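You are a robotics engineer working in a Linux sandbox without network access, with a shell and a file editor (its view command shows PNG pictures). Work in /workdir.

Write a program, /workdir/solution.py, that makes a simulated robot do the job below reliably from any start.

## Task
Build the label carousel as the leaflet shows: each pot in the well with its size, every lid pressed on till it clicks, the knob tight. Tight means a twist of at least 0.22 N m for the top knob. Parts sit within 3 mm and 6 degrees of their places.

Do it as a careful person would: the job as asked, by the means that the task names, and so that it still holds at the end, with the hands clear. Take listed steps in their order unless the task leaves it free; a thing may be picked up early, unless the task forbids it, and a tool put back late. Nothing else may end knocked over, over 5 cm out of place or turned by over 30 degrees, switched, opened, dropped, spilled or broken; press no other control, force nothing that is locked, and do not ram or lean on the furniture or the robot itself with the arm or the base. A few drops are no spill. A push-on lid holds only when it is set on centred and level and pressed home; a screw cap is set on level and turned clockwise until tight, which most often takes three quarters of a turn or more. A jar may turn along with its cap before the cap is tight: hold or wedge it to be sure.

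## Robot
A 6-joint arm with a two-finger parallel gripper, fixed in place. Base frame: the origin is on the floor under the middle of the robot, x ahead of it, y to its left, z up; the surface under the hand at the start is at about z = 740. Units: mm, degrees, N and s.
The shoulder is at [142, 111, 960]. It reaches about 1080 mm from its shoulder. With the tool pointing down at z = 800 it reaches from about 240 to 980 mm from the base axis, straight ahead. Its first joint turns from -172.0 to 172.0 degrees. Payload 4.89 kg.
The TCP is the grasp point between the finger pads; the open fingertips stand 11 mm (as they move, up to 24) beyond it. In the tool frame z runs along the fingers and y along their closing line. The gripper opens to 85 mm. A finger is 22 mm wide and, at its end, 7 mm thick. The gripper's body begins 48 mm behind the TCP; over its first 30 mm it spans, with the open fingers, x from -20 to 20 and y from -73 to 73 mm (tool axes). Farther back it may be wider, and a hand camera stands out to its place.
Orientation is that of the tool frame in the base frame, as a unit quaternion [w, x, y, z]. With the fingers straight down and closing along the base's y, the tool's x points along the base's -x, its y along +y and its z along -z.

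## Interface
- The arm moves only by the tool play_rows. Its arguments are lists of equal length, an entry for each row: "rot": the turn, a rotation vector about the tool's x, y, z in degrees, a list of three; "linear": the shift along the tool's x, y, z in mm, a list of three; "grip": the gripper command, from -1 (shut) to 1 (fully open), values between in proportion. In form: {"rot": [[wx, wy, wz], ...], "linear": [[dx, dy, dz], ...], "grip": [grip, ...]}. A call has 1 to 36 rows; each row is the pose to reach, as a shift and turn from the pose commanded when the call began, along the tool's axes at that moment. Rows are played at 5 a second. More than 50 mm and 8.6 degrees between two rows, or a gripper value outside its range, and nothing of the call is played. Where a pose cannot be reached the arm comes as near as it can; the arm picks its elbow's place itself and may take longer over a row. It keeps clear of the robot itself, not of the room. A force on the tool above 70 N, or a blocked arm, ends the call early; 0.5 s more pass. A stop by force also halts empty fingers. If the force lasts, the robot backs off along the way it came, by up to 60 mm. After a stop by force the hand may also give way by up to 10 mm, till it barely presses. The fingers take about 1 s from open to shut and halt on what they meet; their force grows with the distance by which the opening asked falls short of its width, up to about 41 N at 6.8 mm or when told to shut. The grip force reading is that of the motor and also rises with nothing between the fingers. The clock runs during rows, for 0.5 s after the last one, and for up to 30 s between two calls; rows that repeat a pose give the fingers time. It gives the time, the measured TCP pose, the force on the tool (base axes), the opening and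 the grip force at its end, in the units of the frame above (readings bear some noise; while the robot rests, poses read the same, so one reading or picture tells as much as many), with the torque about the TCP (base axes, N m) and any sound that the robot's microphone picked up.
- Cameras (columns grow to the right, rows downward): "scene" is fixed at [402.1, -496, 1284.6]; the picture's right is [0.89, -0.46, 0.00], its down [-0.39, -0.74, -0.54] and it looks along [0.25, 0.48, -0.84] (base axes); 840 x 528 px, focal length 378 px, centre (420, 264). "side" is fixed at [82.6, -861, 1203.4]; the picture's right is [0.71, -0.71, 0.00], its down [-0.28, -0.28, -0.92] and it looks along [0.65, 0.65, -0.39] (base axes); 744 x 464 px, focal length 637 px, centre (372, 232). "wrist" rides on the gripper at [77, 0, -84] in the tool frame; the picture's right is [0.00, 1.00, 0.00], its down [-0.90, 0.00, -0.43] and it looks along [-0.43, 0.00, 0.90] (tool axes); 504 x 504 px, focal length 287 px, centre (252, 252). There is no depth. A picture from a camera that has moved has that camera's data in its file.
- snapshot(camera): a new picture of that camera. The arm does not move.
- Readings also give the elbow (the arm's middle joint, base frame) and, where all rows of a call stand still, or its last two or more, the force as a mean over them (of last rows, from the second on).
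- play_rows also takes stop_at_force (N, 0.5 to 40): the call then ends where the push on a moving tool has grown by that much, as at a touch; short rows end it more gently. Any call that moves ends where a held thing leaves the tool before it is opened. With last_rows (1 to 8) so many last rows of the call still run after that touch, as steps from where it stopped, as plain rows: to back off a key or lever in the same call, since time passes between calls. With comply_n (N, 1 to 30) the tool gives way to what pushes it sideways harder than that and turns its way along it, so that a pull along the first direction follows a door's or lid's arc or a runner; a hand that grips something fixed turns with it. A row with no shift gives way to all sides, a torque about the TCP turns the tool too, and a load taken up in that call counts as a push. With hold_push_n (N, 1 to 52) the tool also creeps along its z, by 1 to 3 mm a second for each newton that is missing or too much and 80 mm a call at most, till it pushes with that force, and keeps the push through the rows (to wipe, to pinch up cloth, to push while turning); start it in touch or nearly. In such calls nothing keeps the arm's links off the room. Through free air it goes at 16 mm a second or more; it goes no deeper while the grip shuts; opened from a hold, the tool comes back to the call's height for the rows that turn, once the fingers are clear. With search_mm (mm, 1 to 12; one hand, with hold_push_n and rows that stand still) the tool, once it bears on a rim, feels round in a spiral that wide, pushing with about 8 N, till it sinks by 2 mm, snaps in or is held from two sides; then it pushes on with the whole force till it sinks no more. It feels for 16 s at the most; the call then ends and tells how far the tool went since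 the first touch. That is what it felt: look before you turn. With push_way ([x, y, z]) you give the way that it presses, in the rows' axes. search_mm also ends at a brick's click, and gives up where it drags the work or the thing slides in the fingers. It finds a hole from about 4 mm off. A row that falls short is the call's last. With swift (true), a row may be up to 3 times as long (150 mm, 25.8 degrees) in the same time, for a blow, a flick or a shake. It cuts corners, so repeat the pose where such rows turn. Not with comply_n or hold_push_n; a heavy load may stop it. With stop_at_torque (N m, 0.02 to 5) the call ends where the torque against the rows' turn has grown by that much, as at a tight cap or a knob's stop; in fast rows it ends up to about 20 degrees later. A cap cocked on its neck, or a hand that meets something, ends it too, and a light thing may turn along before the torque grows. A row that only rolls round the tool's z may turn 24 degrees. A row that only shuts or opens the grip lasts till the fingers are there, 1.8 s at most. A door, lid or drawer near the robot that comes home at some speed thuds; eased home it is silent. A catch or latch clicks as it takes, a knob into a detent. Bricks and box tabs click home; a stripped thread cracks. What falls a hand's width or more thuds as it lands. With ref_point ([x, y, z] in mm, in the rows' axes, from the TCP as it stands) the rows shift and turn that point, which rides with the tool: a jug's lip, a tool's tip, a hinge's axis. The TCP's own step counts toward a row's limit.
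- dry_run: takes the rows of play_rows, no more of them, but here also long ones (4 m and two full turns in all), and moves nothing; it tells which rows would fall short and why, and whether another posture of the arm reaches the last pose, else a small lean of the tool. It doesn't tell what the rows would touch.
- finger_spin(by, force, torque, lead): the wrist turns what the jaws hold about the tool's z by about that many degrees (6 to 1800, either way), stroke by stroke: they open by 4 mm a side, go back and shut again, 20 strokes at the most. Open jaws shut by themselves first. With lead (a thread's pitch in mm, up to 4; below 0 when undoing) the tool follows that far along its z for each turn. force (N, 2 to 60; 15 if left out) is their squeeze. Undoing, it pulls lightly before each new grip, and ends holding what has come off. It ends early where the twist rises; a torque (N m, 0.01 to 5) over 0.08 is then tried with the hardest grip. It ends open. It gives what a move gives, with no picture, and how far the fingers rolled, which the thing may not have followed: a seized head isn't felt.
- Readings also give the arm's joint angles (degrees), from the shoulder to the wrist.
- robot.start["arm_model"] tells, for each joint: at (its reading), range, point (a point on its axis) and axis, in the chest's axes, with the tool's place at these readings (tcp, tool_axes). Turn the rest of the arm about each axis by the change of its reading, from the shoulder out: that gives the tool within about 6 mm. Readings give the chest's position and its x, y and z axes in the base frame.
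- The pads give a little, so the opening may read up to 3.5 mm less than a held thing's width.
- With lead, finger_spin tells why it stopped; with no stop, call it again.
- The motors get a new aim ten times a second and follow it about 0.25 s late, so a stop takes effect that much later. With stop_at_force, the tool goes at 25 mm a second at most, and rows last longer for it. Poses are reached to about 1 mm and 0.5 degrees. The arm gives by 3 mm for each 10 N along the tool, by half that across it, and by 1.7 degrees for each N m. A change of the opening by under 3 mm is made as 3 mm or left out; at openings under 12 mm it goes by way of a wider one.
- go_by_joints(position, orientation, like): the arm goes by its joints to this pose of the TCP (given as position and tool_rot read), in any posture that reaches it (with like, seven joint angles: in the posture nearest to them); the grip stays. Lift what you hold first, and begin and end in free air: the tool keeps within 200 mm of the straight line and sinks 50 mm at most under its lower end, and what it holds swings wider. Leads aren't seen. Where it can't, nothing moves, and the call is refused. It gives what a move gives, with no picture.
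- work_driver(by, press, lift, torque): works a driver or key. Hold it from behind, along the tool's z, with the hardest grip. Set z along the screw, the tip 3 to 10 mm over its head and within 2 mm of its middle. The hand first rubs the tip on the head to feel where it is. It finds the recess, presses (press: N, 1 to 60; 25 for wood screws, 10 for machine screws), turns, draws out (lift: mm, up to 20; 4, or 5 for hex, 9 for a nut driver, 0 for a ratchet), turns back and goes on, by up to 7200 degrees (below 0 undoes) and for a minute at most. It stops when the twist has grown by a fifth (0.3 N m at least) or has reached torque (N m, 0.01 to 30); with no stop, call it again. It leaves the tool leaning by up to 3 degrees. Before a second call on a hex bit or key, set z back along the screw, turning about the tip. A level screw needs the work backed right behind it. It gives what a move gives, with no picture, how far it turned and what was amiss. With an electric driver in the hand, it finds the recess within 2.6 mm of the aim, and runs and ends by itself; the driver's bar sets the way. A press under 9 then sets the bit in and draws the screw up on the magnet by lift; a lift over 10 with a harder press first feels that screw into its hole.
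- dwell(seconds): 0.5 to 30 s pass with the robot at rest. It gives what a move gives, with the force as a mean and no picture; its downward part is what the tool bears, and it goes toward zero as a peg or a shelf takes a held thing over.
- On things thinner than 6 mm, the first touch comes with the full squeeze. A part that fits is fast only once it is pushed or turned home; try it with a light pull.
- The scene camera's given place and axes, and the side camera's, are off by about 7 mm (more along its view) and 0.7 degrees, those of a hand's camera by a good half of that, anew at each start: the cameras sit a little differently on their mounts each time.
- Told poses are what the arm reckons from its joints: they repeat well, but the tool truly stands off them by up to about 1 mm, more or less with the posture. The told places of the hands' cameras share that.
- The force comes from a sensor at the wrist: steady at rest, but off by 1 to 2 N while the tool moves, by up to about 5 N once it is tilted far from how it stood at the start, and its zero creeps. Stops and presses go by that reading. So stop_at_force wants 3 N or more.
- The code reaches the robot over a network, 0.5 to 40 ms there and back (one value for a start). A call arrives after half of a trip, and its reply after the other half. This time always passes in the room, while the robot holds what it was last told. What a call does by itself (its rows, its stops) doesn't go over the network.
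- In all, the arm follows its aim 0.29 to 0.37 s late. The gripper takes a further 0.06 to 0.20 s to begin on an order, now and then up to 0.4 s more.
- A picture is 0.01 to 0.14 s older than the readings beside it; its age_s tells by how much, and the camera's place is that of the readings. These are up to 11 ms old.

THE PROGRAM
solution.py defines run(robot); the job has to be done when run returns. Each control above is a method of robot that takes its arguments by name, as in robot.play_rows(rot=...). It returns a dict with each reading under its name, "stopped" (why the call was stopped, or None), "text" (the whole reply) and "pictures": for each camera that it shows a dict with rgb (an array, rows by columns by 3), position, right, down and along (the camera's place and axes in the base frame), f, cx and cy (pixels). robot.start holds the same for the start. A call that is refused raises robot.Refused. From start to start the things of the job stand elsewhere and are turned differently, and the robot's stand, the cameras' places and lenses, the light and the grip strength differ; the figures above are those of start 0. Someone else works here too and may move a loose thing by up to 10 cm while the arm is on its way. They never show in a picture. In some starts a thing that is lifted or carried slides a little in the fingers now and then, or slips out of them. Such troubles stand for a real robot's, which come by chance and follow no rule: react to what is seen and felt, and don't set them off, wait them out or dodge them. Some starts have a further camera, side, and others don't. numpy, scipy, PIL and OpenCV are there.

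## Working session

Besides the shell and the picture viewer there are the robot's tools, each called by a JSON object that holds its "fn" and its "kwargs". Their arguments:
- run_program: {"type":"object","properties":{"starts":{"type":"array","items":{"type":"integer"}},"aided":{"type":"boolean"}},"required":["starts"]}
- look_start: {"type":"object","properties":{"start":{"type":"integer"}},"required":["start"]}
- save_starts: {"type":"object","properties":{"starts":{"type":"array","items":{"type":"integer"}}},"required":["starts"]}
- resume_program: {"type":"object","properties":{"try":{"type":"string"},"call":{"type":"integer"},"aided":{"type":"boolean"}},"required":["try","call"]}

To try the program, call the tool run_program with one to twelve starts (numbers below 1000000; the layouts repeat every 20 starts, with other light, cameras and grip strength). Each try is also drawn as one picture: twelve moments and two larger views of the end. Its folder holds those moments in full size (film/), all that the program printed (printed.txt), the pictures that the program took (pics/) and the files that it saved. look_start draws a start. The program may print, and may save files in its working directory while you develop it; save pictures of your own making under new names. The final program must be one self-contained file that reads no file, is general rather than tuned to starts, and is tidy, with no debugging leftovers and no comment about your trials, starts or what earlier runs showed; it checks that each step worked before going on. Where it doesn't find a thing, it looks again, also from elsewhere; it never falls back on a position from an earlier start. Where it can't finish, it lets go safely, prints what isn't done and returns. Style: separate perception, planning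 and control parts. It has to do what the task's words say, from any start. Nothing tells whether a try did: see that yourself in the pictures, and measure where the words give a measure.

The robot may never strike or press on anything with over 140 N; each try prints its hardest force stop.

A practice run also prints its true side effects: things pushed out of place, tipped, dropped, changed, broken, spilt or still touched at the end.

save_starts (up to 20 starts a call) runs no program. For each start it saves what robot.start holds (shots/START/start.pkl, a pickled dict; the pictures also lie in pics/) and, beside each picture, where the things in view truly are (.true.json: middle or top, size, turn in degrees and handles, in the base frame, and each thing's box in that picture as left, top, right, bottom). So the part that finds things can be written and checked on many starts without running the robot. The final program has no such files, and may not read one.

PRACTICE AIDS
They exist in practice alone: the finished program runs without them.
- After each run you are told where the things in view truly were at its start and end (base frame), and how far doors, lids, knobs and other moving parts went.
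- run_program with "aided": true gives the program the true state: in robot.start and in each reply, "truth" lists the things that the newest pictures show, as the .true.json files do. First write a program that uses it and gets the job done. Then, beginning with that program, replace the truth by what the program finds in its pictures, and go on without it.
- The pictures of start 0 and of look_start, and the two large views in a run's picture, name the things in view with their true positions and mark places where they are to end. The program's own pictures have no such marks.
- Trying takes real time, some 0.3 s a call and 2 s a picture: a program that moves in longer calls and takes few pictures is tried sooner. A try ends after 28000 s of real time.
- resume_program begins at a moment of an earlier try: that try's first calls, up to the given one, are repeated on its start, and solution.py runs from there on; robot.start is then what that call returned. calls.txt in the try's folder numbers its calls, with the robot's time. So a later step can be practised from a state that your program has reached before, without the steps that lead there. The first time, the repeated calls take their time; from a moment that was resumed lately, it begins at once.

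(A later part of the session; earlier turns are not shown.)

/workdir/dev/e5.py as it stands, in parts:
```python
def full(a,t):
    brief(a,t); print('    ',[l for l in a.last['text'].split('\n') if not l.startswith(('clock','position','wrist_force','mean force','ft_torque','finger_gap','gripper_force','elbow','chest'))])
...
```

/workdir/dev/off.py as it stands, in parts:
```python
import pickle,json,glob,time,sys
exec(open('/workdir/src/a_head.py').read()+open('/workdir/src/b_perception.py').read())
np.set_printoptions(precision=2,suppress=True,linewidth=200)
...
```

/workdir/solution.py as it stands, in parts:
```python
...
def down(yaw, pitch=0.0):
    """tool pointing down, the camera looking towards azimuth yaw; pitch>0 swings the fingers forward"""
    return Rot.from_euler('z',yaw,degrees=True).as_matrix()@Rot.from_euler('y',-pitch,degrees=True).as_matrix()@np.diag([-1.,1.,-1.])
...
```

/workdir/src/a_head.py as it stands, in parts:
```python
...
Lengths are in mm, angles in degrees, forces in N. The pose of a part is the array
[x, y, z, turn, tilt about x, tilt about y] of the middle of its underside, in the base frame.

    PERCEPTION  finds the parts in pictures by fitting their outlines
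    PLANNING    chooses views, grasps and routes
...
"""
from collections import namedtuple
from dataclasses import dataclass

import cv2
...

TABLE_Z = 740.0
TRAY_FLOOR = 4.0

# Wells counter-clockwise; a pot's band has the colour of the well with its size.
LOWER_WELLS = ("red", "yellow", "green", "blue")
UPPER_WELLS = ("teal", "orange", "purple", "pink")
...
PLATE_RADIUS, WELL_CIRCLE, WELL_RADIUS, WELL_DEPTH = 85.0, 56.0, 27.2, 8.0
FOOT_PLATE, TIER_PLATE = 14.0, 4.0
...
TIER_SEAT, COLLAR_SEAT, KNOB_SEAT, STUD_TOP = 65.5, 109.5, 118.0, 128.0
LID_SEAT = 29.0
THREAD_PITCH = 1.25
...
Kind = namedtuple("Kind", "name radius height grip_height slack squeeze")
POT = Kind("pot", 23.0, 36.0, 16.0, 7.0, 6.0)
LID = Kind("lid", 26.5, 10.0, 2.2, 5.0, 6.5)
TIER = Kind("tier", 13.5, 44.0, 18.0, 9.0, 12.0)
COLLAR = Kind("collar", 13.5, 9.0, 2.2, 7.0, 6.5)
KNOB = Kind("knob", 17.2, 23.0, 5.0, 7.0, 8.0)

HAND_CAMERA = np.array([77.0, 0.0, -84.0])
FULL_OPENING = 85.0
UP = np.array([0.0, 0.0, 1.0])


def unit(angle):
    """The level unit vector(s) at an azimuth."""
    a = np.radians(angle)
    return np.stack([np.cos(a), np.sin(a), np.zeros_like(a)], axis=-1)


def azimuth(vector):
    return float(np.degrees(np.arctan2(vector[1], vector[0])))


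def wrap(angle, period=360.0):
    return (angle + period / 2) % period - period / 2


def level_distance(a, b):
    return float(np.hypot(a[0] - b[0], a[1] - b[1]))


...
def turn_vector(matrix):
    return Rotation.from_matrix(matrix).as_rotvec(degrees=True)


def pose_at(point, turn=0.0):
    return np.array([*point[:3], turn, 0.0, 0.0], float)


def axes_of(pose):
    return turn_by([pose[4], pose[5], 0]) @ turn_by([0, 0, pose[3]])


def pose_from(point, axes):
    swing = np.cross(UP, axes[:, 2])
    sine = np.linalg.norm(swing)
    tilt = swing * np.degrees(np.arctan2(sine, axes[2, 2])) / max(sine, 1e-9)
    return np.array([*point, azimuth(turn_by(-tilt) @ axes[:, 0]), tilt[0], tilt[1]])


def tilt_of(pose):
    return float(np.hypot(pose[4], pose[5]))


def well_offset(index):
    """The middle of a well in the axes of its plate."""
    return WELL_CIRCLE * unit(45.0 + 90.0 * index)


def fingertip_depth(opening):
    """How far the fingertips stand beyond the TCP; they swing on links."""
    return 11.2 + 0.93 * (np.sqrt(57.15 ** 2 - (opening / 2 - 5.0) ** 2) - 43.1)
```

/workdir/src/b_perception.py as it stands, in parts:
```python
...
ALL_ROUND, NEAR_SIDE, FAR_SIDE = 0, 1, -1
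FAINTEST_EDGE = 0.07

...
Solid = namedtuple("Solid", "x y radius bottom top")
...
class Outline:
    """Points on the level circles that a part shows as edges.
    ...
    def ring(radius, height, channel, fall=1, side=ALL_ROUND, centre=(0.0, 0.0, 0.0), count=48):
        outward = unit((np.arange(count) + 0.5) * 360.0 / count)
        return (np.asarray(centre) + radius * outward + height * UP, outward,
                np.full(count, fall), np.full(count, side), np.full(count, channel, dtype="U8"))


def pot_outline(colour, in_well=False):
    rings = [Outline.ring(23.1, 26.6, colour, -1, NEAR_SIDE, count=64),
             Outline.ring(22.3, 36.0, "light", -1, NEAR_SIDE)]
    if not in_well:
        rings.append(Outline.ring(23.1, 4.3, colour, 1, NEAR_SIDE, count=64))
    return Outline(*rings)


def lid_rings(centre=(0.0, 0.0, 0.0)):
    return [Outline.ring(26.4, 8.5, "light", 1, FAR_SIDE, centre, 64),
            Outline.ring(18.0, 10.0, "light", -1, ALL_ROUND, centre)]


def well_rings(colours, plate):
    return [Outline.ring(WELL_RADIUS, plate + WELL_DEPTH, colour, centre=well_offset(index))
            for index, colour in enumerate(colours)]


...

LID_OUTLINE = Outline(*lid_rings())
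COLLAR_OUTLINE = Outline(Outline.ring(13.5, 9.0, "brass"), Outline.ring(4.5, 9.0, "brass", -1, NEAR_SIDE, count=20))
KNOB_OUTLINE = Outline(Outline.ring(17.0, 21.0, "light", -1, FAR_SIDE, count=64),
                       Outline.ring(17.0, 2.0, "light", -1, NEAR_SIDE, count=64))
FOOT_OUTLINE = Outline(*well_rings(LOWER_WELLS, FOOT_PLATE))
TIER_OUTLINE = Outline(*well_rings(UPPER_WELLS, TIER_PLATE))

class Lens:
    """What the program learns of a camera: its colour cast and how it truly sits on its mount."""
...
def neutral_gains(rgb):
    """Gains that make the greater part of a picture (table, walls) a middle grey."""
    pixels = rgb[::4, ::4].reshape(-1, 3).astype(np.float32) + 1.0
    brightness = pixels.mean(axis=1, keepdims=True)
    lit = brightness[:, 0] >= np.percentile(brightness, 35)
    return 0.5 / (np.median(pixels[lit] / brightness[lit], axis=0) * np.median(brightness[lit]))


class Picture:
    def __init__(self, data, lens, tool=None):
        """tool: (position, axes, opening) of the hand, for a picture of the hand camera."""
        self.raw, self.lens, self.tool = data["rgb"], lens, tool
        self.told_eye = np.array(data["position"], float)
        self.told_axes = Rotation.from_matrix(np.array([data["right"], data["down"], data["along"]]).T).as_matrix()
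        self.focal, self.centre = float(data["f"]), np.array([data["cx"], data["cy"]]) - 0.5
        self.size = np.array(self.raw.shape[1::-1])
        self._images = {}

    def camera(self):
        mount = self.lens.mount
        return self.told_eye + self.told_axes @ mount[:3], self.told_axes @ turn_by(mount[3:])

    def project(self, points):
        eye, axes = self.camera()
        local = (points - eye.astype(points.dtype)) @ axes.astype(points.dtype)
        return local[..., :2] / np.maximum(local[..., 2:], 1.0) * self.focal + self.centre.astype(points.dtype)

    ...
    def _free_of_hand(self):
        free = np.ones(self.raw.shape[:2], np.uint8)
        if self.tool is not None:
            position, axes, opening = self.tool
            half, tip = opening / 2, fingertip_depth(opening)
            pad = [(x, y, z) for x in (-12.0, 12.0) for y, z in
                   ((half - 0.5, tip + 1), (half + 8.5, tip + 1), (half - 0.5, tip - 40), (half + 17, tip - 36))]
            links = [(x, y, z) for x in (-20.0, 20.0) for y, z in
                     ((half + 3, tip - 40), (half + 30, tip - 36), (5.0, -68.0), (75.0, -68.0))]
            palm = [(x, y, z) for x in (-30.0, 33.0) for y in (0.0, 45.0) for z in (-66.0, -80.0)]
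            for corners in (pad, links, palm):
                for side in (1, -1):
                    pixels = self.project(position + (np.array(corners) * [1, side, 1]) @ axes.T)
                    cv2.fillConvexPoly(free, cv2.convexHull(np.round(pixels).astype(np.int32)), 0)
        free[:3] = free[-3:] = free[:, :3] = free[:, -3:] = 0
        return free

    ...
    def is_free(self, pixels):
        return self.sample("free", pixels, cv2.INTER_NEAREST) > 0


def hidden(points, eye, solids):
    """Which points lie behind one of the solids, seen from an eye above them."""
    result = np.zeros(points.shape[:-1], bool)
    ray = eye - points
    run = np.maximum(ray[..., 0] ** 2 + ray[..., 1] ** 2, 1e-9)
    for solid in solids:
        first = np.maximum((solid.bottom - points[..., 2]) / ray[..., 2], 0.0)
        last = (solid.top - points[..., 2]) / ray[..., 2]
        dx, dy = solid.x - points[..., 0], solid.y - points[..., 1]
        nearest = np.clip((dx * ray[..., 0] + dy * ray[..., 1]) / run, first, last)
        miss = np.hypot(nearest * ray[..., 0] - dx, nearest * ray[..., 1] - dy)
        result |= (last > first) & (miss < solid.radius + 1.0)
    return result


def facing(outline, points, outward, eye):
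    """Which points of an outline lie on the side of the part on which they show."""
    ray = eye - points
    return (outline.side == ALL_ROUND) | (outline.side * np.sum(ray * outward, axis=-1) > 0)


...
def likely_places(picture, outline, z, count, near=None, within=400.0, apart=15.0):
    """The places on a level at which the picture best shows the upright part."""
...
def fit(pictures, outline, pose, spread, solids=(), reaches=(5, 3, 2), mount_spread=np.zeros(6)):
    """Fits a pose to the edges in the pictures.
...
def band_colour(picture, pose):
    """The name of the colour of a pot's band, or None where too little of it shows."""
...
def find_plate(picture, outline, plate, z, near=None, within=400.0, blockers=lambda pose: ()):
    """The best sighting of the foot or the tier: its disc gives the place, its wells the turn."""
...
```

```bash
cd /workdir/src; python - <<'E'
s=open('a_head.py').read()
s=s.replace('''TABLE_Z = 740.0
TRAY_FLOOR = 4.0
''','''TABLE_Z = 740.0
TRAY_FLOOR, TRAY_RIM, TRAY_HALF_SIZE = 4.0, 10.0, (124.0, 130.0)
''')
s=s.replace('''LID = Kind("lid", 26.5, 10.0, 2.2, 5.0, 6.5)''','''LID = Kind("lid", 26.5, 10.0, 2.8, 5.0, 6.5)''')
s=s.replace('''COLLAR = Kind("collar", 13.5, 9.0, 2.2, 7.0, 6.5)''','''COLLAR = Kind("collar", 13.5, 9.0, 2.6, 7.0, 6.5)''')
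s=s.replace('''HAND_CAMERA = np.array([77.0, 0.0, -84.0])
FULL_OPENING = 85.0
''','''FULL_OPENING = 85.0
POINTING_DOWN = np.diag([-1.0, 1.0, -1.0])
''')
s=s.replace('''def tilt_of(pose):''','''def compose(frame, pose):
    """A pose that is given in a frame, in the axes in which that frame is given."""
    axes = axes_of(frame)
    return pose_from(frame[:3] + axes @ pose[:3], axes @ axes_of(pose))


def inverse(pose):
    axes = axes_of(pose).T
    return pose_from(-axes @ pose[:3], axes)


def raised(pose, by):
    return pose + np.array([0.0, 0.0, by, 0.0, 0.0, 0.0])


def turned_to(pose, turn):
    return np.array([*pose[:3], turn, *pose[4:]])


def tilt_of(pose):''')
s=s.replace('''[x, y, z, turn, tilt about x, tilt about y] of the middle of its underside, in the base frame.
''','''[x, y, z, turn, tilt about x, tilt about y] of the middle of its underside, in the base frame.
The pose of the hand is that of its TCP, with z up along the fingers and x away from its camera.
''')
open('a_head.py','w').write(s)

s=open('b_perception.py').read()
s=s.replace('''def pot_outline(colour, in_well=False):
    rings = [Outline.ring(23.1, 26.6, colour, -1, NEAR_SIDE, count=64),
             Outline.ring(22.3, 36.0, "light", -1, NEAR_SIDE)]
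    if not in_well:
        rings.append(Outline.ring(23.1, 4.3, colour, 1, NEAR_SIDE, count=64))
    return Outline(*rings)


def lid_rings(centre=(0.0, 0.0, 0.0)):
    return [Outline.ring(26.4, 8.5, "light", 1, FAR_SIDE, centre, 64),
            Outline.ring(18.0, 10.0, "light", -1, ALL_ROUND, centre)]


def well_rings(colours, plate):
    return [Outline.ring(WELL_RADIUS, plate + WELL_DEPTH, colour, centre=well_offset(index))
            for index, colour in enumerate(colours)]
''','''def pot_outline(colour):
    return Outline(Outline.ring(23.1, 4.3, colour, 1, NEAR_SIDE, count=64),
                   Outline.ring(23.1, 26.6, colour, -1, NEAR_SIDE, count=64),
                   Outline.ring(22.3, 36.0, "light", -1, NEAR_SIDE))


def wells_outline(colours, plate):
    return Outline(*(Outline.ring(WELL_RADIUS, plate + WELL_DEPTH, colour, centre=well_offset(index))
                     for index, colour in enumerate(colours)))


def tray_outline(count=24):
    sides = []
    for outward, (half_depth, half_width) in zip(unit(np.arange(4) * 90.0), 2 * [TRAY_HALF_SIZE, TRAY_HALF_SIZE[::-1]]):
        along = np.linspace(-0.92, 0.92, count)[:, None] * half_width * np.cross(UP, outward)
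        sides.append((half_depth * outward + along + TRAY_RIM * UP, np.tile(outward, (count, 1)),
                      np.full(count, -1), np.full(count, ALL_ROUND), np.full(count, "light", dtype="U8")))
    return Outline(*sides)
''')
s=s.replace('''LID_OUTLINE = Outline(*lid_rings())''','''LID_OUTLINE = Outline(Outline.ring(26.4, 8.5, "light", 1, FAR_SIDE, count=64), Outline.ring(18.0, 10.0, "light", -1))''')
s=s.replace('''FOOT_OUTLINE = Outline(*well_rings(LOWER_WELLS, FOOT_PLATE))
TIER_OUTLINE = Outline(*well_rings(UPPER_WELLS, TIER_PLATE))''','''FOOT_OUTLINE = wells_outline(LOWER_WELLS, FOOT_PLATE)
TIER_OUTLINE = wells_outline(UPPER_WELLS, TIER_PLATE)
TRAY_OUTLINE = tray_outline()''')
a=s.index('class Picture:'); b=s.index('    def camera(self):')
s=s[:a]+'''def camera_pose(data):
    """The told place and axes of the camera that took a picture."""
    axes = Rotation.from_matrix(np.array([data["right"], data["down"], data["along"]]).T).as_matrix()
    return np.array(data["position"], float), axes


class Picture:
    def __init__(self, data, lens, on_hand=None, opening=None):
        """For the hand camera, on_hand is its place and axes in the hand's frame."""
        self.raw, self.lens, self.on_hand, self.opening = data["rgb"], lens, on_hand, opening
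        self.told_eye, self.told_axes = camera_pose(data)
        self.focal, self.centre = float(data["f"]), np.array([data["cx"], data["cy"]]) - 0.5
        self.size = np.array(self.raw.shape[1::-1])
        self._images = {}

    def in_hand(self):
        """The same picture, with the hand's frame in place of the base frame."""
        twin = copy(self)
        twin.told_eye, twin.told_axes = self.on_hand
        return twin

    def hand_pose(self):
        axes = self.told_axes @ self.on_hand[1].T
        return pose_from(self.told_eye - axes @ self.on_hand[0], axes)

'''+s[b:]
a=s.index('        if self.tool is not None:'); b=s.index('        free[:3] = free[-3:]')
s=s[:a]+'''        if self.on_hand is not None:
            half, tip = self.opening / 2, -fingertip_depth(self.opening)
            pad = [(x, y, z) for x in (-12.0, 12.0) for y, z in
                   ((half - 0.5, tip - 1), (half + 8.5, tip - 1), (half - 0.5, tip + 40), (half + 17, tip + 36))]
            links = [(x, y, z) for x in (-20.0, 20.0) for y, z in
                     ((half + 3, tip + 40), (half + 30, tip + 36), (5.0, 68.0), (75.0, 68.0))]
            palm = [(x, y, z) for x in (-33.0, 30.0) for y in (0.0, 45.0) for z in (58.0, 80.0)]
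            for corners in (pad, links, palm):
                for side in (1, -1):
                    pixels = self.in_hand().project(np.array(corners) * [1, side, 1])
                    cv2.fillConvexPoly(free, cv2.convexHull(np.round(pixels).astype(np.int32)), 0)
'''+s[b:]
s=s.replace('''    """Which points lie behind one of the solids, seen from an eye above them."""''','''    """Which points lie behind one of the solids, seen from an eye above them; a solid's own rim shows."""''')
s=s.replace("last = (solid.top - points[..., 2]) / ray[..., 2]","last = (solid.top - 2.5 - points[..., 2]) / ray[..., 2]")
s=s.replace("(miss < solid.radius + 1.0)","(miss < solid.radius - 0.8)")
open('b_perception.py','w').write(s)
s=open('a_head.py').read()
s=s.replace("from collections import namedtuple\n","from collections import namedtuple\nfrom copy import copy\n")
open('a_head.py','w').write(s)
E
cat > b_world.py <<'E'


def cylinder(pose, radius, bottom, top, offset=(0.0, 0.0, 0.0)):
    """The solid round a piece of a part, which may be tilted."""
    x, y, z = pose[:3] + axes_of(pose) @ (np.asarray(offset) + (bottom + top) / 2 * UP)
    half = (top - bottom) / 2 + radius * np.sin(np.radians(min(tilt_of(pose), 90.0)))
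    return Solid(x, y, radius, z - half, z + half)


def plate_solids(pose, plate):
    return [cylinder(pose, PLATE_RADIUS, 0.0, plate)] + [
        cylinder(pose, WELL_RADIUS, plate, plate + WELL_DEPTH, well_offset(index)) for index in range(4)]


def foot_solids(pose):
    return plate_solids(pose, FOOT_PLATE) + [cylinder(pose, 12.5, 0.0, TIER_SEAT), cylinder(pose, 6.0, 0.0, STUD_TOP)]


@dataclass(eq=False)
class Part:
    kind: Kind
    outline: Outline
    colour: str = ""
    pose: np.ndarray = None  # where it was last seen or felt
    sure: bool = False       # it has not been missed there since
    seat: np.ndarray = None  # its pose in the foot's frame, once it is built in

    def __str__(self):
        return f"{self.colour} {self.kind.name}".strip()

    def solids(self, pose):
        body = [cylinder(pose, self.kind.radius, 0.0, self.kind.height)]
        return body + plate_solids(pose, TIER_PLATE) if self.kind is TIER else body

    def spread(self, level, height=0.0, tilt=0.0):
        """How far its pose may be off, for a fit; only the tier has a turn."""
        return level, level, height, level * (self.kind is TIER), tilt, tilt


class Bench:
    """Where the things are, as far as the pictures have shown."""

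    def __init__(self):
        self.foot = None
        self.lid_tray = None
        self.pots = {colour: Part(POT, pot_outline(colour), colour) for colour in LOWER_WELLS + UPPER_WELLS}
        self.lids = [Part(LID, LID_OUTLINE) for _ in self.pots]
        self.tier = Part(TIER, TIER_OUTLINE)
        self.collar = Part(COLLAR, COLLAR_OUTLINE)
        self.knob = Part(KNOB, KNOB_OUTLINE)
        self.parts = [self.tier, *self.pots.values(), *self.lids, self.collar, self.knob]

    @property
    def table(self):
        return self.foot[2]

    def loose(self):
        return [part for part in self.parts if part.seat is None]

    def carousel_solids(self, foot, without=None):
        built = [part for part in self.parts if part.seat is not None and part is not without]
        return foot_solids(foot) + [solid for part in built for solid in part.solids(compose(foot, part.seat))]

    def solids(self, without=None, sure_only=False):
        known = [part for part in self.loose() if part.pose is not None and part is not without]
        return self.carousel_solids(self.foot, without) + [
            solid for part in known if part.sure or not sure_only for solid in part.solids(part.pose)]

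    def obstacles(self, without=None):
        if self.lid_tray is None:
            return self.solids(without)
        rim = self.lid_tray[:3] + (TRAY_OUTLINE.points - 2.5 * TRAY_OUTLINE.outward) @ axes_of(self.lid_tray).T
        return self.solids(without) + [Solid(x, y, 3.0, self.table, z + 2.0) for x, y, z in rim]

    def move_foot(self, pose):
        self.foot = pose
        for part in self.parts:
            if part.seat is not None:
                part.pose = compose(pose, part.seat)

    def top_plate(self):
        """Outline, thickness and height over the table of the carousel's uppermost plate."""
        if self.tier.seat is None:
            return FOOT_OUTLINE, FOOT_PLATE, 0.0
        return TIER_OUTLINE, TIER_PLATE, self.tier.seat[2]

    def track_carousel(self, pictures):
        """Follows a small shift of the carousel; False if it does not show where it stood."""
        outline, _, height = self.top_plate()
        sighting = fit(pictures, outline, raised(self.foot, height), (2, 2, 0, 2, 0, 0), self.solids(sure_only=True))
        if sighting.support < FAIR_SUPPORT:
            return False
        self.move_foot(raised(sighting.pose, -height))
        return True

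    def search_carousel(self, picture):
        outline, plate, height = self.top_plate()
        sighting = find_plate(picture, outline, plate, self.table + height, self.foot, 250.0,
                              lambda pose: self.carousel_solids(raised(pose, -height)))
        if sighting is None or sighting.support < FAIR_SUPPORT:
            return False
        self.move_foot(pose_at([*sighting.pose[:2], self.table], sighting.pose[3]))
        return True

    def in_view(self, picture, part):
        """Whether a part would show well in the picture if it were where it was last seen."""
        eye, axes = picture.camera(), axes_of(part.pose)
        points = part.pose[:3] + part.outline.points @ axes.T
        points = points[facing(part.outline, points, part.outline.outward @ axes.T, eye[0])]
        if part.kind is POT and level_distance(eye[0], part.pose) < 0.22 * (eye[0][2] - part.pose[2]):
            return False
        free = picture.is_free(picture.project(points)[:, None])[:, 0]
        return np.mean(free & ~hidden(points, eye[0], self.solids(part, sure_only=True))) > 0.65

    def update(self, picture):
        """Checks the loose parts in view, and looks for those that are missing."""
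        for part in self.loose():
            if part.pose is not None and self.in_view(picture, part):
                sighting = fit([picture], part.outline, part.pose, part.spread(3), self.solids(part, sure_only=True))
                part.sure = sighting.support > FAIR_SUPPORT and self.is_plausible(picture, part, sighting.pose)
                if part.sure:
                    part.pose = sighting.pose
        for part in sorted(self.loose(), key=lambda part: part.pose is not None):
            if not part.sure:
                self.search(picture, part, [self.table + TRAY_FLOOR * (part.kind is not TIER)])

    def search(self, picture, part, levels, height=2.0, tilt=0.0):
        """Looks for a part anywhere on these levels; it may be off them by a height and a tilt."""
        if part.kind is TIER:
            found = [find_plate(picture, TIER_OUTLINE, TIER_PLATE, z) for z in levels]
            poses = [sighting.pose for sighting in found if sighting is not None]
        else:
            poses = [pose_at(place) for z in levels for place in likely_places(picture, part.outline, z, 12)]
        solids = self.solids(part, sure_only=True)
        sightings = [fit([picture], part.outline, pose, part.spread(5, height, tilt), solids, (4, 3, 2))
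                     for pose in poses if self.has_room(part, raised(pose, height))]
        for sighting in sorted(sightings, key=lambda s: -s.support):
            if sighting.support > GOOD_SUPPORT and self.is_plausible(picture, part, sighting.pose):
                part.pose, part.sure = sighting.pose, True
                return True
        return False

    def has_room(self, part, pose):
        body = part.solids(pose)[0]
        return not any(level_distance(body, solid) < body.radius + solid.radius - 8.0
                       and min(body.top, solid.top) - max(body.bottom, solid.bottom) > 0.7 * part.kind.height
                       for solid in self.solids(part, sure_only=True))

    def is_plausible(self, picture, part, pose):
        return self.has_room(part, pose) and (part.kind is not POT or band_colour(picture, pose) == part.colour)

    def find_lid_tray(self, picture):
        contents = [part.pose for part in self.lids + [self.collar] if part.sure]
        if len(contents) < 5:
            return
        middle = np.median(contents, axis=0)
        sightings = [fit([picture], TRAY_OUTLINE, pose_at([*middle[:2], self.table], self.foot[3] + turn),
                         (8, 8, 0, 5, 0, 0), reaches=(10, 5, 2)) for turn in (-8, 0, 8)]
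        best = max(sightings, key=lambda s: s.support)
        if best.support > GOOD_SUPPORT:
            self.lid_tray = best.pose

    def settled(self, pose):
        """A fitted pose, put flat on the table or a tray's floor if it is all but there."""
        if tilt_of(pose) > 4.0:
            return pose
        level = min((self.table, self.table + TRAY_FLOOR), key=lambda z: abs(z - pose[2]))
        return pose_at([*pose[:2], level if abs(level - pose[2]) < 2.5 else pose[2]], pose[3])

    def measure(self, pictures, part):
        """Fits a loose part to pictures from different places; False if they do not agree on it."""
        solids = self.solids(part, sure_only=True)
        pose = fit(pictures, part.outline, part.pose, part.spread(4, 4, 5), solids, (8, 4, 2)).pose
        sighting = fit(pictures, part.outline, self.settled(pose), part.spread(2), solids, (3, 2))
        latest = fit(pictures[-1:], part.outline, sighting.pose, part.spread(1), solids, (2,))
        part.sure = latest.support > FAIR_SUPPORT
        if part.sure:
            part.pose = latest.pose
        return part.sure


def pose_in_hand(picture, part, expected):
    """Fits a held part: it can slide along the pads and pitch between them."""
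    spread = (5, 0.4, 5, 2 * (part.kind is TIER), 0.5, 6)
    return fit([picture.in_hand()], part.outline, expected, spread, reaches=(12, 6, 3, 2))


class Eyes:
    """Takes the pictures."""

    def __init__(self, robot):
        self.robot = robot
        self.lenses = {name: Lens() for name in robot.start["pictures"]}
        self.mounts = []

    def fixed_pictures(self):
        for name in self.lenses:
            if name != "wrist":
                yield Picture(self.robot.snapshot(camera=name)["pictures"][name], self.lenses[name])

    def hand_picture(self, hand, opening):
        data = self.robot.snapshot(camera="wrist")["pictures"]["wrist"]
        eye, axes = camera_pose(data)
        self.mounts.append(axes_of(hand).T @ np.column_stack([axes, eye - hand[:3]]))
        mount = np.mean(self.mounts, axis=0)
        return Picture(data, self.lenses["wrist"], (mount[:, 3], Rotation.from_matrix(mount[:, :3]).as_matrix()), opening)

    def calibrate(self, pictures, foot):
        """Learns the hand camera's colour cast and true mount from pictures of the foot."""
        lens = self.lenses["wrist"]
        lens.gains = np.median([neutral_gains(picture.raw) for picture in pictures], axis=0)
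        lens.mount = np.zeros(6)
        return fit(pictures, FOOT_OUTLINE, foot, (10, 10, 2, 5, 0, 0), foot_solids(foot), (12, 8, 4, 2, 2),
                   mount_spread=(4, 4, 4, 0.7, 0.7, 0.7))
E
sed -i 's/^FAINTEST_EDGE = 0.07/FAINTEST_EDGE = 0.07\nFAIR_SUPPORT, GOOD_SUPPORT = 0.5, 0.68/' b_perception.py
cat > c_planning.py <<'E'


# ======================================================================================
# PLANNING
# ======================================================================================

ARM_AXIS = np.array([60.0, 0.0, 960.0])
ARM_SIDE_OFFSET, WRIST_LENGTH, WRIST_OFFSET, ARM_SPAN = 134.0, 242.0, 100.0, 800.0
WRIST_RANGE = 160.0
VIEW_ANGLE = 28.0
ROOM_BESIDE, ROOM_BELOW = 8.0, 12.0

Grasp = namedtuple("Grasp", "pose opening hover")


def arm_heading(point):
    """The azimuth of the plane in which the arm reaches to a point."""
    reach = max(level_distance(point, ARM_AXIS), ARM_SIDE_OFFSET)
    return azimuth(point[:3] - ARM_AXIS) - np.degrees(np.arcsin(ARM_SIDE_OFFSET / reach))


def unwound(pose):
    """The same pose of the hand, with its turn counted so that the wrist stays within its range."""
    heading = arm_heading(pose)
    return turned_to(pose, heading + wrap(pose[3] - heading))


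def is_reachable(pose):
    along_hand = axes_of(pose)[:, 2]
    wrist = pose[:3] + WRIST_LENGTH * along_hand
    sideways = unit(arm_heading(wrist) + 90.0)
    outward = np.cross(sideways, along_hand)
    forearm_end = wrist - WRIST_OFFSET * outward / np.linalg.norm(outward)
    return np.linalg.norm(forearm_end - ARM_AXIS - ARM_SIDE_OFFSET * sideways) < ARM_SPAN


def within_reach(pose):
    """The pose, drawn towards the robot as far as the arm needs."""
    pose = pose.copy()
    for _ in range(200):
        if is_reachable(pose):
            break
        pose[:3] -= 2.0 * unit(azimuth(pose[:3] - ARM_AXIS))
    return pose


def view_of(point, turn, height, pitch=0.0):
    """A pose of the hand, about that high over a point, from which its camera sees the point aslant."""
    behind = (height + 84.0) * np.tan(np.radians(VIEW_ANGLE)) - 77.0
    orbit = compose(pose_at(point, turn), np.array([0.0, 0.0, 0.0, 0.0, 0.0, -pitch]))
    return within_reach(compose(orbit, pose_at([-behind, 0.0, height])))


def calibration_views(foot):
    wells, heading = raised(foot, FOOT_PLATE + WELL_DEPTH)[:3], arm_heading(foot)
    aside = [wells + 45.0 * unit(foot[3]) + 70.0 * side * unit(foot[3] + 90.0) for side in (1, -1)]
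    return [view_of(wells, heading - 80.0, 150.0), view_of(wells, heading + 130.0, 150.0),
            view_of(wells, foot[3], 150.0, 20.0), view_of(wells, foot[3], 150.0, -25.0),
            view_of(aside[0], foot[3], 170.0), view_of(aside[1], foot[3], 170.0)]


def survey_views(foot):
    """Views of the table on both sides of the carousel and behind it, then farther out."""
    places = [(60, -250), (215, 0), (60, 250), (150, 300), (-30, 300), (-60, 0), (-30, -300), (150, -300),
              (240, -150), (40, -440), (40, 420)]
    return [view_of(compose(foot, pose_at([x, y, 0.0])), foot[3], 230.0) for x, y in places]


def search_views(place, foot):
    """Views of a place from several sides, then of the whole table."""
    near = [view_of(place, foot[3] + turn, height) for turn, height in ((0, 150), (-60, 200), (50, 200))]
    return near + sorted(survey_views(foot), key=lambda view: level_distance(view, place))


def hand_shape(opening, load=()):
    """The hand and the solids that it carries, as rows of x, y, height of the underside and radius."""
    half, tip = opening / 2, -fingertip_depth(opening)
    finger = [(x, half + 3.5, tip, 3.8) for x in (-7.5, 0.0, 7.5)]
    finger += [(x, half + 6.0, tip + 12.0, 6.5) for x in (-5.0, 5.0)]
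    finger += [(x, half + 17.0, tip + 36.0, 13.0) for x in (-7.0, 7.0)] + [(0.0, 52.0, 42.0, 24.0)]
    body = [(0.0, 0.0, 46.0, 42.0), (-77.0, 0.0, 60.0, 25.0), (46.0, 0.0, 75.0, 24.0)]
    carried = [(solid.x, solid.y, solid.bottom, solid.radius) for solid in load]
    return np.array(finger + [(x, -y, z, r) for x, y, z, r in finger] + body + carried)


def gaps_and_heights(pose, shape, obstacles):
    """For each piece of the hand and each obstacle: the level gap, and the piece's height over it."""
    pieces, obstacles = pose[:3] + shape[:, :3] @ axes_of(pose).T, np.asarray(obstacles)
    gaps = np.linalg.norm(pieces[:, None, :2] - obstacles[:, :2], axis=-1) - shape[:, 3:] - obstacles[:, 2]
    return gaps, pieces[:, 2:] - obstacles[:, 4]


def room_at(pose, shape, obstacles):
    """The least gap beside the hand as it comes straight down to a pose."""
    gaps, heights = gaps_and_heights(pose, shape, obstacles)
    return np.min(gaps[heights < 1.0], initial=100.0)


def free_height(pose, shape, obstacles):
    """The least height of the TCP at which the hand passes safely over this place."""
    gaps, heights = gaps_and_heights(pose, shape, obstacles)
    return pose[2] + ROOM_BELOW - np.min(heights[gaps < ROOM_BESIDE], initial=1000.0)


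def steps_between(start, goal, stride, turn_stride=8.0):
    """Evenly spaced poses of the hand, the goal the last of them."""
    change = goal - start
    count = max(np.linalg.norm(change[:3]) / stride, np.linalg.norm(change[3:]) / turn_stride, 1.0)
    return list(np.linspace(start, goal, int(np.ceil(count)) + 1)[1:])


def plan_route(start, goal, shape, obstacles, post):
    """Corners of a short, low way: up, across (round the post if that pays) and down."""
    start, goal, obstacles = unwound(start), unwound(goal), np.array(obstacles)
    detours = [start[:3]] + [post[:3] + radius * unit(angle) for radius in (80, 125) for angle in range(0, 360, 30)]
    best, best_cost = None, np.inf
    for via in [[]] + [[np.array([*place[:2], *goal[2:]])] for place in detours]:
        corners = [start, *via, goal]
        length = sum(level_distance(a, b) for a, b in zip(corners, corners[1:])) + 60.0 * len(via)
        if length + 2.5 * max(start[2], goal[2]) >= best_cost or not all(map(is_reachable, via)):
            continue
        poses = [pose for a, b in zip(corners, corners[1:]) for pose in steps_between(a, b, 8.0)]
        height = max(free_height(pose, shape, obstacles) for pose in poses)
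        cost = length + 2.5 * max(height, start[2], goal[2])
        if cost < best_cost:
            best, best_cost = [within_reach(raised(c, max(height - c[2], 0.0))) for c in corners], cost
    return best + [goal]


def grasp_pose(part, turn, lean):
    """The hand round a part; leaning, it takes the part by the lower corners of its pads."""
    kind = part.kind
    pad = np.array([-6.0 if lean else 0.0, 0.0, -fingertip_depth(2 * kind.radius)])
    contact = np.array([0.0, 0.0, kind.grip_height + 5.0 * np.sin(np.radians(lean)), 0.0, 0.0, -lean])
    return compose(compose(turned_to(part.pose, turn), contact), pose_at(-pad))


def plan_grasp(part, obstacles, wanted_turn, failed_turns=()):
    """The grasp with room for the fingers that is nearest to upright and to the wanted turn."""
    kind, heading, obstacles = part.kind, arm_heading(part.pose), np.array(obstacles)
    turns = part.pose[3] + np.arange(-20.0, 21.0, 10.0) if kind is TIER else wanted_turn + np.arange(-180.0, 180.0, 7.5)
    best, best_merit = None, -np.inf
    for lean in (0.0, 12.0, 18.0, 24.0, 30.0):
        for turn in turns[np.abs(wrap(turns - heading)) < WRIST_RANGE]:
            pose = grasp_pose(part, turn, lean)
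            hover = raised(pose, kind.height - kind.grip_height + 14.0)
            if not is_reachable(hover):
                continue
            cost = 0.02 * abs(wrap(turn - wanted_turn)) + (8.0 + 0.2 * lean) * (lean > 0)
            cost += 6.0 * sum(abs(wrap(turn - failed, 180.0)) < 25.0 for failed in failed_turns)
            for slack in (kind.slack, 3.5):
                opening = 2 * (kind.radius + slack)
                merit = min(room_at(pose, hand_shape(opening), obstacles), slack) - cost
                if merit > best_merit:
                    best, best_merit = Grasp(pose, opening, hover), merit
    return best


def spare_place(part, places, obstacles):
    """Of places where parts have stood, the nearest with room for this one and within easy reach."""
    def merit(place):
        room = min(level_distance(place, solid) - solid.radius for solid in obstacles if solid.top > place[2] + 1.0)
        room -= max(solid.radius for solid in part.solids(place))
        return min(room, 12.0) - 0.01 * level_distance(place, part.pose)
    return max((place for place in places if is_reachable(pose_at(place[:3] + 150.0 * UP))), key=merit, default=None)
E
cat > d_control.py <<'E'


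# ======================================================================================
# CONTROL
# ======================================================================================

QUICK, CAREFUL = 42.0, 25.0
ROWS_PER_CALL = 20
STIFFNESS = 2.0
TOUCH = 4.0


class Setback(Exception):
    """Something went wrong that another attempt may mend."""


class Arm:
    def __init__(self, robot):
        self.robot = robot
        self.reading = robot.start
        self.aim = self.pose
        self.opening = self.gap
        self.heard = ""

    @property
    def pose(self):
        w, x, y, z = self.reading["tool_rot"]
        return unwound(pose_from(self.reading["position"], Rotation.from_quat([x, y, z, w]).as_matrix() @ POINTING_DOWN))

    @property
    def gap(self):
        return self.reading["finger_gap"]

    @property
    def lift(self):
        """The upward force on the hand."""
        return self.reading.get("mean force", self.reading["wrist_force"])[2]

    def accept(self, reading):
        self.reading = reading
        self.heard += " ".join(line for line in reading["text"].splitlines() if line.startswith("heard"))

    def play(self, poses, **options):
        """Plays poses as rows; tells why the call ended early, if it did."""
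        axes = axes_of(self.aim) @ POINTING_DOWN
        self.accept(self.robot.play_rows(
            rot=[turn_vector(axes.T @ axes_of(pose) @ POINTING_DOWN).tolist() for pose in poses],
            linear=[(axes.T @ (pose[:3] - self.aim[:3])).tolist() for pose in poses],
            grip=[float(np.clip(2 * self.opening / FULL_OPENING - 1, -1, 1))] * len(poses), **options))
        self.aim = self.pose if self.reading["stopped"] else poses[-1]
        return self.reading["stopped"]

    def follow(self, corners, stride, **options):
        poses, last = [], self.aim
        for corner in map(unwound, corners):
            if np.abs(corner - last).max() > 0.05:
                poses += steps_between(last, corner, stride) + [corner]
                last = corner
        poses.append(last)
        for rows in np.array_split(poses, -(-len(poses) // ROWS_PER_CALL)):
            if self.play(list(rows), **options):
                break
        return self.reading["stopped"]

    def move(self, *corners, stride=QUICK):
        """Moves through free air."""
        stopped = self.follow(corners, stride)
        if stopped:
            raise Setback(f"the move was stopped ({stopped})")
        error = self.pose - self.aim
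        self.aim = self.aim + np.where(np.abs(error) > 2.0, 1.0, 0.3) * error

    def feel_to(self, *corners, force=TOUCH):
        """Moves slowly; True if it ended at a touch."""
        return bool(self.follow(corners, 5.0, stop_at_force=force))

    def set_opening(self, opening):
        self.opening = opening
        self.play([self.aim])

    def push(self, force, rows, **options):
        """Presses down with a force, then eases off; gives the pose while it pressed."""
        unloaded = self.lift
        self.play([self.aim] * rows, hold_push_n=force, **options)
        pressed = self.aim = self.pose
        self.play([raised(pressed, max(self.lift - unloaded, 0.0) / STIFFNESS)] * 2)
        self.aim = self.pose
        return pressed

    def twist(self):
        return self.reading["ft_torque"][2]

    def spin(self, by, torque):
        """Screws down what is between the fingers; True if the twist rose to the torque."""
        self.accept(self.robot.finger_spin(by=by, force=30, torque=torque, lead=THREAD_PITCH))
        self.aim, self.opening = self.pose, self.gap
        return "twist" in self.reading["text"]
E
cat > e_job.py <<'E'


# ======================================================================================
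# THE JOB
# ======================================================================================

ATTEMPTS = 7
PRESSING_OPENING = 32.0
KNOB_TWIST = 0.35


class Unfinished(Exception):
    """The job cannot be taken any further."""


class Builder:
    def __init__(self, robot):
        self.arm, self.eyes, self.bench = Arm(robot), Eyes(robot), Bench()
        self.held = None    # the part in the fingers
        self.hold = None    # its pose in the hand's frame
        self.sighted = None  # that pose as the pictures show it
        self.vacated = []   # places where parts have stood

    # ---------------------------------------------------------------- moving and looking

    def travel(self, goal):
        load = self.held.solids(self.hold) if self.held else ()
        shape = hand_shape(max(self.arm.gap, self.arm.opening), load)
        route = plan_route(self.arm.aim, goal, shape, self.bench.obstacles(self.held), self.bench.foot)
        self.arm.move(*route, stride=CAREFUL if self.held else QUICK)

    def picture(self):
        return self.eyes.hand_picture(self.arm.pose, self.arm.gap)

    def look_from(self, view):
        self.travel(view)
        return self.picture()

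    def spot_foot(self):
        """A first, rough sighting of the foot: by the fixed cameras, else by turning the hand camera."""
        def pictures():
            yield from self.eyes.fixed_pictures()
            start = self.arm.aim
            for turn in (0.0, -70.0, 70.0, 140.0):
                self.arm.move(compose(turned_to(start, arm_heading(start) + turn), np.array([0, 0, 0, 0, 0, -20.0])))
                yield self.picture()

        for picture in pictures():
            sighting = find_plate(picture, FOOT_OUTLINE, FOOT_PLATE, TABLE_Z, ARM_AXIS, 1000.0, foot_solids)
            if sighting is not None and sighting.support > FAIR_SUPPORT:
                return pose_at([*sighting.pose[:2], TABLE_Z], sighting.pose[3])
        raise Setback("the foot is not to be seen")

    def find_foot(self):
        """Finds the foot, and with it how the hand camera sits on its mount."""
        self.bench.foot = self.spot_foot()
        first = self.look_from(view_of(self.bench.foot, self.bench.foot[3], 260.0))
        if not self.bench.search_carousel(first):
            raise Setback("the foot is not where it was seen")
        pictures = [first] + [self.look_from(view) for view in calibration_views(self.bench.foot)]
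        sighting = self.eyes.calibrate(pictures, self.bench.foot)
        if min(fit([p], FOOT_OUTLINE, sighting.pose, (0.3, 0.3, 0, 0, 0, 0), foot_solids(sighting.pose), (2,)).support
               for p in pictures) < FAIR_SUPPORT:
            raise Setback("the pictures of the foot do not agree")
        self.bench.foot = sighting.pose

    def survey(self):
        for view in survey_views(self.bench.foot):
            picture = self.look_from(view)
            self.bench.update(picture)
            if self.bench.lid_tray is None:
                self.bench.find_lid_tray(picture)
            if all(part.pose is not None for part in self.bench.parts):
                return

    def find_carousel(self):
        for turn, height in ((0.0, 170.0), (-50.0, 230.0), (50.0, 230.0)):
            top = raised(self.bench.foot, self.bench.top_plate()[2])
            picture = self.look_from(view_of(top, top[3] + turn, height))
            if self.bench.track_carousel([picture]) or self.bench.search_carousel(picture):
                return
        raise Setback("the carousel is not to be seen")

    def find(self, part):
        """Looks till a picture shows the part; gives that picture."""
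        bench = self.bench
        levels = bench.table + np.array([4.0, 16.0, 28.0, 42.0, 54.0, 72.0, 84.0, 100.0, 112.0])
        place = bench.foot if part.pose is None else part.pose
        for view in search_views(place, bench.foot):
            picture = self.look_from(view)
            part.sure = False
            bench.update(picture)
            if part.sure or bench.search(picture, part, levels, 7.0, 10.0):
                return picture
        raise Unfinished(f"the {part} is nowhere to be seen")

    # ---------------------------------------------------------------- taking and setting down

    def pick(self, part, wanted_turn):
        """Takes a part between the fingers, without lifting it yet."""
        failed_turns = []
        for _ in range(4):
            overview = self.find(part)
            grasp = plan_grasp(part, self.bench.obstacles(part), wanted_turn, failed_turns)
            if grasp is None:
                raise Unfinished(f"the {part} is out of reach")
            planned_for = part.pose
            self.arm.opening = grasp.opening
            if not self.bench.measure([overview, self.look_from(grasp.hover)], part):
                continue
            if level_distance(planned_for, part.pose) > 4.0 or abs(tilt_of(planned_for) - tilt_of(part.pose)) > 3.0:
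                continue
            shift = np.r_[part.pose[:3] - planned_for[:3], 0.0, 0.0, 0.0]
            if self.close_on(part, grasp.hover + shift, grasp.pose + shift):
                return
            failed_turns.append(grasp.pose[3])
            self.arm.set_opening(grasp.opening)
            self.arm.move(grasp.hover + shift)
        raise Setback(f"the {part} could not be taken")

    def close_on(self, part, hover, pose):
        if self.arm.feel_to(hover, pose):
            return False
        width = 2 * part.kind.radius
        self.arm.set_opening(width - part.kind.squeeze)
        if abs(self.arm.gap - width) > 2.5:
            return False
        picture = self.picture()
        hand = picture.hand_pose()
        settled = fit([picture], part.outline, part.pose, part.spread(3), reaches=(8, 4, 2))
        if settled.support > FAIR_SUPPORT:
            part.pose = settled.pose
        if part.kind is not TIER:
            part.pose = turned_to(part.pose, hand[3])
        self.held, self.hold = part, compose(inverse(hand), part.pose)
        self.sighted = pose_in_hand(picture, part, self.hold).pose
        if tilt_of(part.pose) == 0.0 and part.pose[2] <= self.bench.table + TRAY_FLOOR:
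            self.vacated.append(part.pose)
        return True

    def check_hold(self):
        """Looks at the held part; True if it has slid in the fingers."""
        if abs(self.arm.gap - 2 * self.held.kind.radius) > 3.0:
            raise Setback(f"the {self.held} has slipped out")
        sighting = pose_in_hand(self.picture(), self.held, self.sighted)
        change = sighting.pose - self.sighted
        if sighting.support < 0.35 or np.all(np.abs(change) < (0.8, 1.0, 1.5, 1.0, 2.0, 2.0)):
            return False
        self.hold, self.sighted = self.hold + change, sighting.pose
        return True

    def hand_for(self, pose):
        return compose(pose, inverse(self.hold))

    def height_over(self, pose):
        return compose(self.arm.pose, self.hold)[2] - pose[2]

    def bring_over(self, pose, height):
        for _ in range(3):
            self.travel(self.hand_for(raised(pose, height)))
            if not self.check_hold():
                return

    def lower_onto(self, pose, tolerance, push=8.0):
        """Lowers the held part till it bears; if it bears too high, feels round for the way in."""
        goal = self.hand_for(pose)
        if not self.arm.feel_to(raised(goal, self.height_over(pose)), raised(goal, -7.0)):
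            raise Setback(f"the {self.held} met nothing to stand on")
        for _ in range(2):
            if self.height_over(pose) > tolerance:
                self.arm.push(push, 5, search_mm=3)
        if self.height_over(pose) > tolerance:
            raise Setback(f"the {self.held} does not go in")

    def release(self):
        part, self.held = self.held, None
        part.pose = compose(self.arm.pose, self.hold)
        self.arm.set_opening(2 * (part.kind.radius + part.kind.slack))
        self.arm.move(raised(self.arm.aim, part.kind.height - part.kind.grip_height + 12.0))

    def put_aside(self):
        part = self.held
        part.pose = compose(self.arm.pose, self.hold)
        place = spare_place(part, self.vacated, self.bench.obstacles(part))
        if place is None:
            raise Unfinished(f"there is no room to put the {part} down")
        place = turned_to(place, part.pose[3])
        self.bring_over(place, 20.0)
        self.arm.feel_to(self.hand_for(raised(place, -7.0)))
        self.release()
        part.pose = place

    def take(self, part, turn):
        """Picks a part so that it sits straight in the hand; one at the edge of the reach is first brought nearer."""
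        self.pick(part, turn)
        if tilt_of(self.hold) > 8.0:
            self.put_aside()
            self.pick(part, turn)

    def inspect(self, part, seat, height=90.0):
        """Looks at a part that was set in, and books it as built in if it sits right."""
        bench = self.bench
        for turn in (0.0, -40.0, 40.0):
            picture = self.look_from(view_of(compose(bench.foot, seat), bench.foot[3] + seat[3] + turn, height))
            if part.kind is not TIER:
                bench.track_carousel([picture])
            place, solids = compose(bench.foot, seat), bench.solids(part, sure_only=True)
            sighting = fit([picture], part.outline, place, part.spread(3, 3, 4), solids, (6, 3, 2))
            if sighting.support > FAIR_SUPPORT and abs(sighting.pose[2] - place[2]) < 3.0 and tilt_of(sighting.pose) < 5.0:
                upright = fit([picture], part.outline, pose_at([*sighting.pose[:2], place[2]], sighting.pose[3]),
                              part.spread(2), solids, (3, 2)).pose
                if level_distance(upright, place) < 3.0:
                    part.pose, part.sure, part.seat = upright, True, compose(inverse(bench.foot), upright)
                    return
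        raise Setback(f"the {part} does not sit in its place")

    # ---------------------------------------------------------------- the leaflet's steps

    @staticmethod
    def well_seat(colour):
        """A well in the foot's frame, turned as the hand has to be to clear the post or the knob."""
        if colour in LOWER_WELLS:
            return pose_at(well_offset(LOWER_WELLS.index(colour)) + FOOT_PLATE * UP)
        index = UPPER_WELLS.index(colour)
        return pose_at(well_offset(index) + (TIER_SEAT + TIER_PLATE) * UP, -45.0 if index % 2 else 45.0)

    def set_in(self, part, seat, hover, tolerance):
        self.take(part, self.bench.foot[3] + seat[3])
        place = compose(self.bench.foot, seat)
        self.bring_over(place, hover)
        self.lower_onto(place, tolerance)

    def set_pot(self, colour):
        pot, seat = self.bench.pots[colour], self.well_seat(colour)
        self.set_in(pot, seat, WELL_DEPTH + ROOM_BELOW, 2.5)
        self.release()
        self.inspect(pot, seat)

    def close_pot(self, colour):
        bench, arm = self.bench, self.arm
        lid = min((lid for lid in bench.lids if lid.seat is None),
                  key=lambda lid: (lid.sure, np.inf if lid.pose is None else level_distance(lid.pose, ARM_AXIS)))
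        seat = turned_to(raised(bench.pots[colour].seat, LID_SEAT), self.well_seat(colour)[3])
        self.set_in(lid, seat, 20.0, 3.0)
        arm.heard = ""
        self.release()
        arm.set_opening(PRESSING_OPENING)
        on_lid = raised(compose(bench.foot, seat), LID.height + fingertip_depth(PRESSING_OPENING))
        arm.feel_to(raised(on_lid, 10.0), raised(on_lid, -6.0))
        for force in (26.0, 38.0, 50.0):
            if "snap" not in arm.heard:
                arm.push(force, 8)
        arm.move(raised(on_lid, 15.0))
        if "snap" not in arm.heard:
            raise Setback(f"the lid of the {colour} pot did not click")
        arm.opening = FULL_OPENING
        self.inspect(lid, seat)

    def set_tier(self):
        seat = pose_at(TIER_SEAT * UP)
        self.set_in(self.bench.tier, seat, STUD_TOP - TIER_SEAT + ROOM_BELOW, 2.5)
        self.release()
        self.inspect(self.bench.tier, seat, 150.0)

    def set_collar(self):
        seat = pose_at(COLLAR_SEAT * UP)
        self.set_in(self.bench.collar, seat, STUD_TOP - COLLAR_SEAT + ROOM_BELOW, 3.0)
        self.release()
        self.inspect(self.bench.collar, seat)

    def screw_knob(self):
        bench, arm = self.bench, self.arm
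        self.set_in(bench.knob, pose_at((STUD_TOP - 2.0) * UP), 16.0, 1.0)
        arm.play(steps_between(arm.aim, turned_to(arm.aim, arm.aim[3] - 100.0), CAREFUL), hold_push_n=4)
        self.held = None
        arm.aim = arm.pose
        if not any(arm.spin(720, KNOB_TWIST) for _ in range(6)):
            raise Setback("the knob does not get tight")
        arm.move(raised(arm.aim, 30.0))
        self.inspect(bench.knob, pose_at(KNOB_SEAT * UP))
        self.find_carousel()

    def recover(self):
        """Brings the hand up and empties it, and looks whether the carousel still stands where it did."""
        arm, part = self.arm, self.held
        if part is not None and abs(arm.gap - 2 * part.kind.radius) > 3.0:
            part.pose = pose_at([*compose(arm.pose, self.hold)[:2], self.bench.table])
            part.sure, self.held = False, None
        if self.held is not None:
            self.put_aside()
        if self.bench.foot is not None:
            self.find_carousel()

    def persist(self, name, step):
        for attempt in range(ATTEMPTS):
            try:
                if attempt:
                    self.recover()
                return step()
            except Setback as setback:
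                print(f"{name}: {setback}")
        raise Unfinished(f"{ATTEMPTS} attempts failed")

    def steps(self):
        def pots_and_lids(colours):
            return ([(f"{colour} pot", partial(self.set_pot, colour)) for colour in colours]
                    + [(f"lid of the {colour} pot", partial(self.close_pot, colour)) for colour in colours])
        return ([("finding the foot", self.find_foot), ("finding the parts", self.survey)]
                + pots_and_lids(("blue", "green", "red", "yellow"))
                + [("upper tier", self.set_tier), ("collar", self.set_collar), ("knob", self.screw_knob)]
                + pots_and_lids(("pink", "purple", "teal", "orange")))

    def withdraw(self):
        """Puts down what is held and takes the hand well clear."""
        if self.held is not None:
            self.recover()
        self.arm.move(within_reach(raised(self.arm.aim, max(TABLE_Z + 260.0 - self.arm.aim[2], 0.0))))


def run(robot):
    builder = Builder(robot)
    steps = builder.steps()
    try:
        while steps:
            builder.persist(*steps[0])
            steps.pop(0)
    except (Unfinished, robot.Refused) as reason:
        print(f"Stopped: {reason}. Not done: {', '.join(name for name, _ in steps)}.")
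    else:
        print("The carousel is built.")
    try:
        builder.withdraw()
    except (Setback, Unfinished, robot.Refused) as reason:
        print(f"The hand could not withdraw: {reason}.")
E
sed -i 's/^from dataclasses import dataclass/from dataclasses import dataclass\nfrom functools import partial/' a_head.py
cat > ../dev/trace.py <<'E'


# ---- development tracing (not part of the final program)
import time as _time, pickle as _pickle, sys as _sys, traceback as _tb
np.set_printoptions(precision=1, suppress=True, linewidth=220)
_log = open("log.txt", "w")
_state = {"n": 0, "calls": 0, "clock": 0.0, "b": None}
def _say(*a):
    print(f"[{_state['calls']:3d} {_state['clock']:6.1f}]", *a, file=_log, flush=True)
class _Proxy:
    def __init__(s, r): s._r = r; s.start = r.start; s.Refused = r.Refused
    def __getattr__(s, name):
        f = getattr(s._r, name)
        def call(**kw):
            try: r = f(**kw)
            except s.Refused as e:
                _say("REFUSED", name, e); raise
            _state["calls"] += 1
            if name == "snapshot":
                _say("  snap", kw["camera"]); return r
            _state["clock"] = r["clock"]
            w, x, y, z = r["tool_rot"]
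            p = pose_from(r["position"], Rotation.from_quat([x, y, z, w]).as_matrix() @ POINTING_DOWN)
            extra = [l[:150] for l in r["text"].split("\n") if not l.startswith(("clock", "position", "tool_rot", "wrist_force", "mean force", "ft_torque", "finger_gap", "gripper_force", "joint", "elbow", "chest"))]
            opt = {k: v for k, v in kw.items() if k not in ("rot", "linear", "grip")}
            _say(f"  {name[:4]} n{len(kw.get('rot', []))}", opt or "", p, "F", r.get("mean force", r["wrist_force"]), "Tz", r["ft_torque"][2], "gap", r["finger_gap"], r["gripper_force"], *extra)
            return r
        return call
def _wrap(owner, name, show):
    f = getattr(owner, name) if not isinstance(owner, dict) else owner[name]
    def g(*a, **k):
        t = _time.process_time(); r = f(*a, **k); m = show(r, *a, **k)
        if m is not None: _say(name, m, f"({_time.process_time() - t:.1f}s)")
        return r
    owner.__setitem__(name, g) if isinstance(owner, dict) else setattr(owner, name, g)
def _fitshow(r, pics, outline, pose, spread, *a, **k):
    caller = _sys._getframe(2).f_code.co_name
    if caller in ("update", "search", "<listcomp>", "find_upright", "find_lid_tray"): return None
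    return f"<{caller}> pics{[getattr(p, 'number', '') for p in pics]} {r.pose} d{r.pose - pose} s{r.support:.2f}"
_wrap(globals(), "fit", _fitshow)
def _picshow(r, eyes, hand, opening):
    r.number = _state["calls"]; b = _state["b"]
    _pickle.dump(dict(n=r.number, data=dict(rgb=cv2.imencode(".png", r.raw)[1], position=r.told_eye, right=r.told_axes[:, 0], down=r.told_axes[:, 1], along=r.told_axes[:, 2], f=r.focal, cx=r.centre[0] + .5, cy=r.centre[1] + .5), on_hand=r.on_hand, opening=opening, gains=r.lens.gains, mount=r.lens.mount, foot=b.bench.foot, parts=[(p.pose, p.sure, p.seat) for p in b.bench.parts], held=None if b.held is None else b.bench.parts.index(b.held), hold=b.hold, tray=b.bench.lid_tray), _pics); _pics.flush()
_pics = open("pics.pkl", "wb")
_wrap(Eyes, "hand_picture", _picshow)
_wrap(Eyes, "calibrate", lambda r, e, *a: f"mount {np.round(e.lenses['wrist'].mount, 2).tolist()} gains {np.round(e.lenses['wrist'].gains * 255, 2).tolist()}")
_wrap(Bench, "search", lambda r, b, pic, part, levels, *a: f"{part} {part.pose} levels {len(levels)}" if r else (f"{part} NOT FOUND wide" if len(levels) > 1 else None))
_wrap(Bench, "update", lambda r, b, pic: "unsure: " + ",".join(str(p) for p in b.loose() if not p.sure))
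_wrap(Bench, "find_lid_tray", lambda r, b, pic: f"{b.lid_tray}")
_wrap(globals(), "plan_grasp", lambda r, part, obst, *a: f"{part} at {part.pose} -> {r and r.pose} open {r and r.opening} room {r and round(room_at(r.pose, hand_shape(r.opening), obst), 1)}")
_wrap(Builder, "close_on", lambda r, b, part, *a: f"{part} {r} hold {b.hold}")
_wrap(Builder, "check_hold", lambda r, b: f"SLID hold {b.hold}" if r else None)
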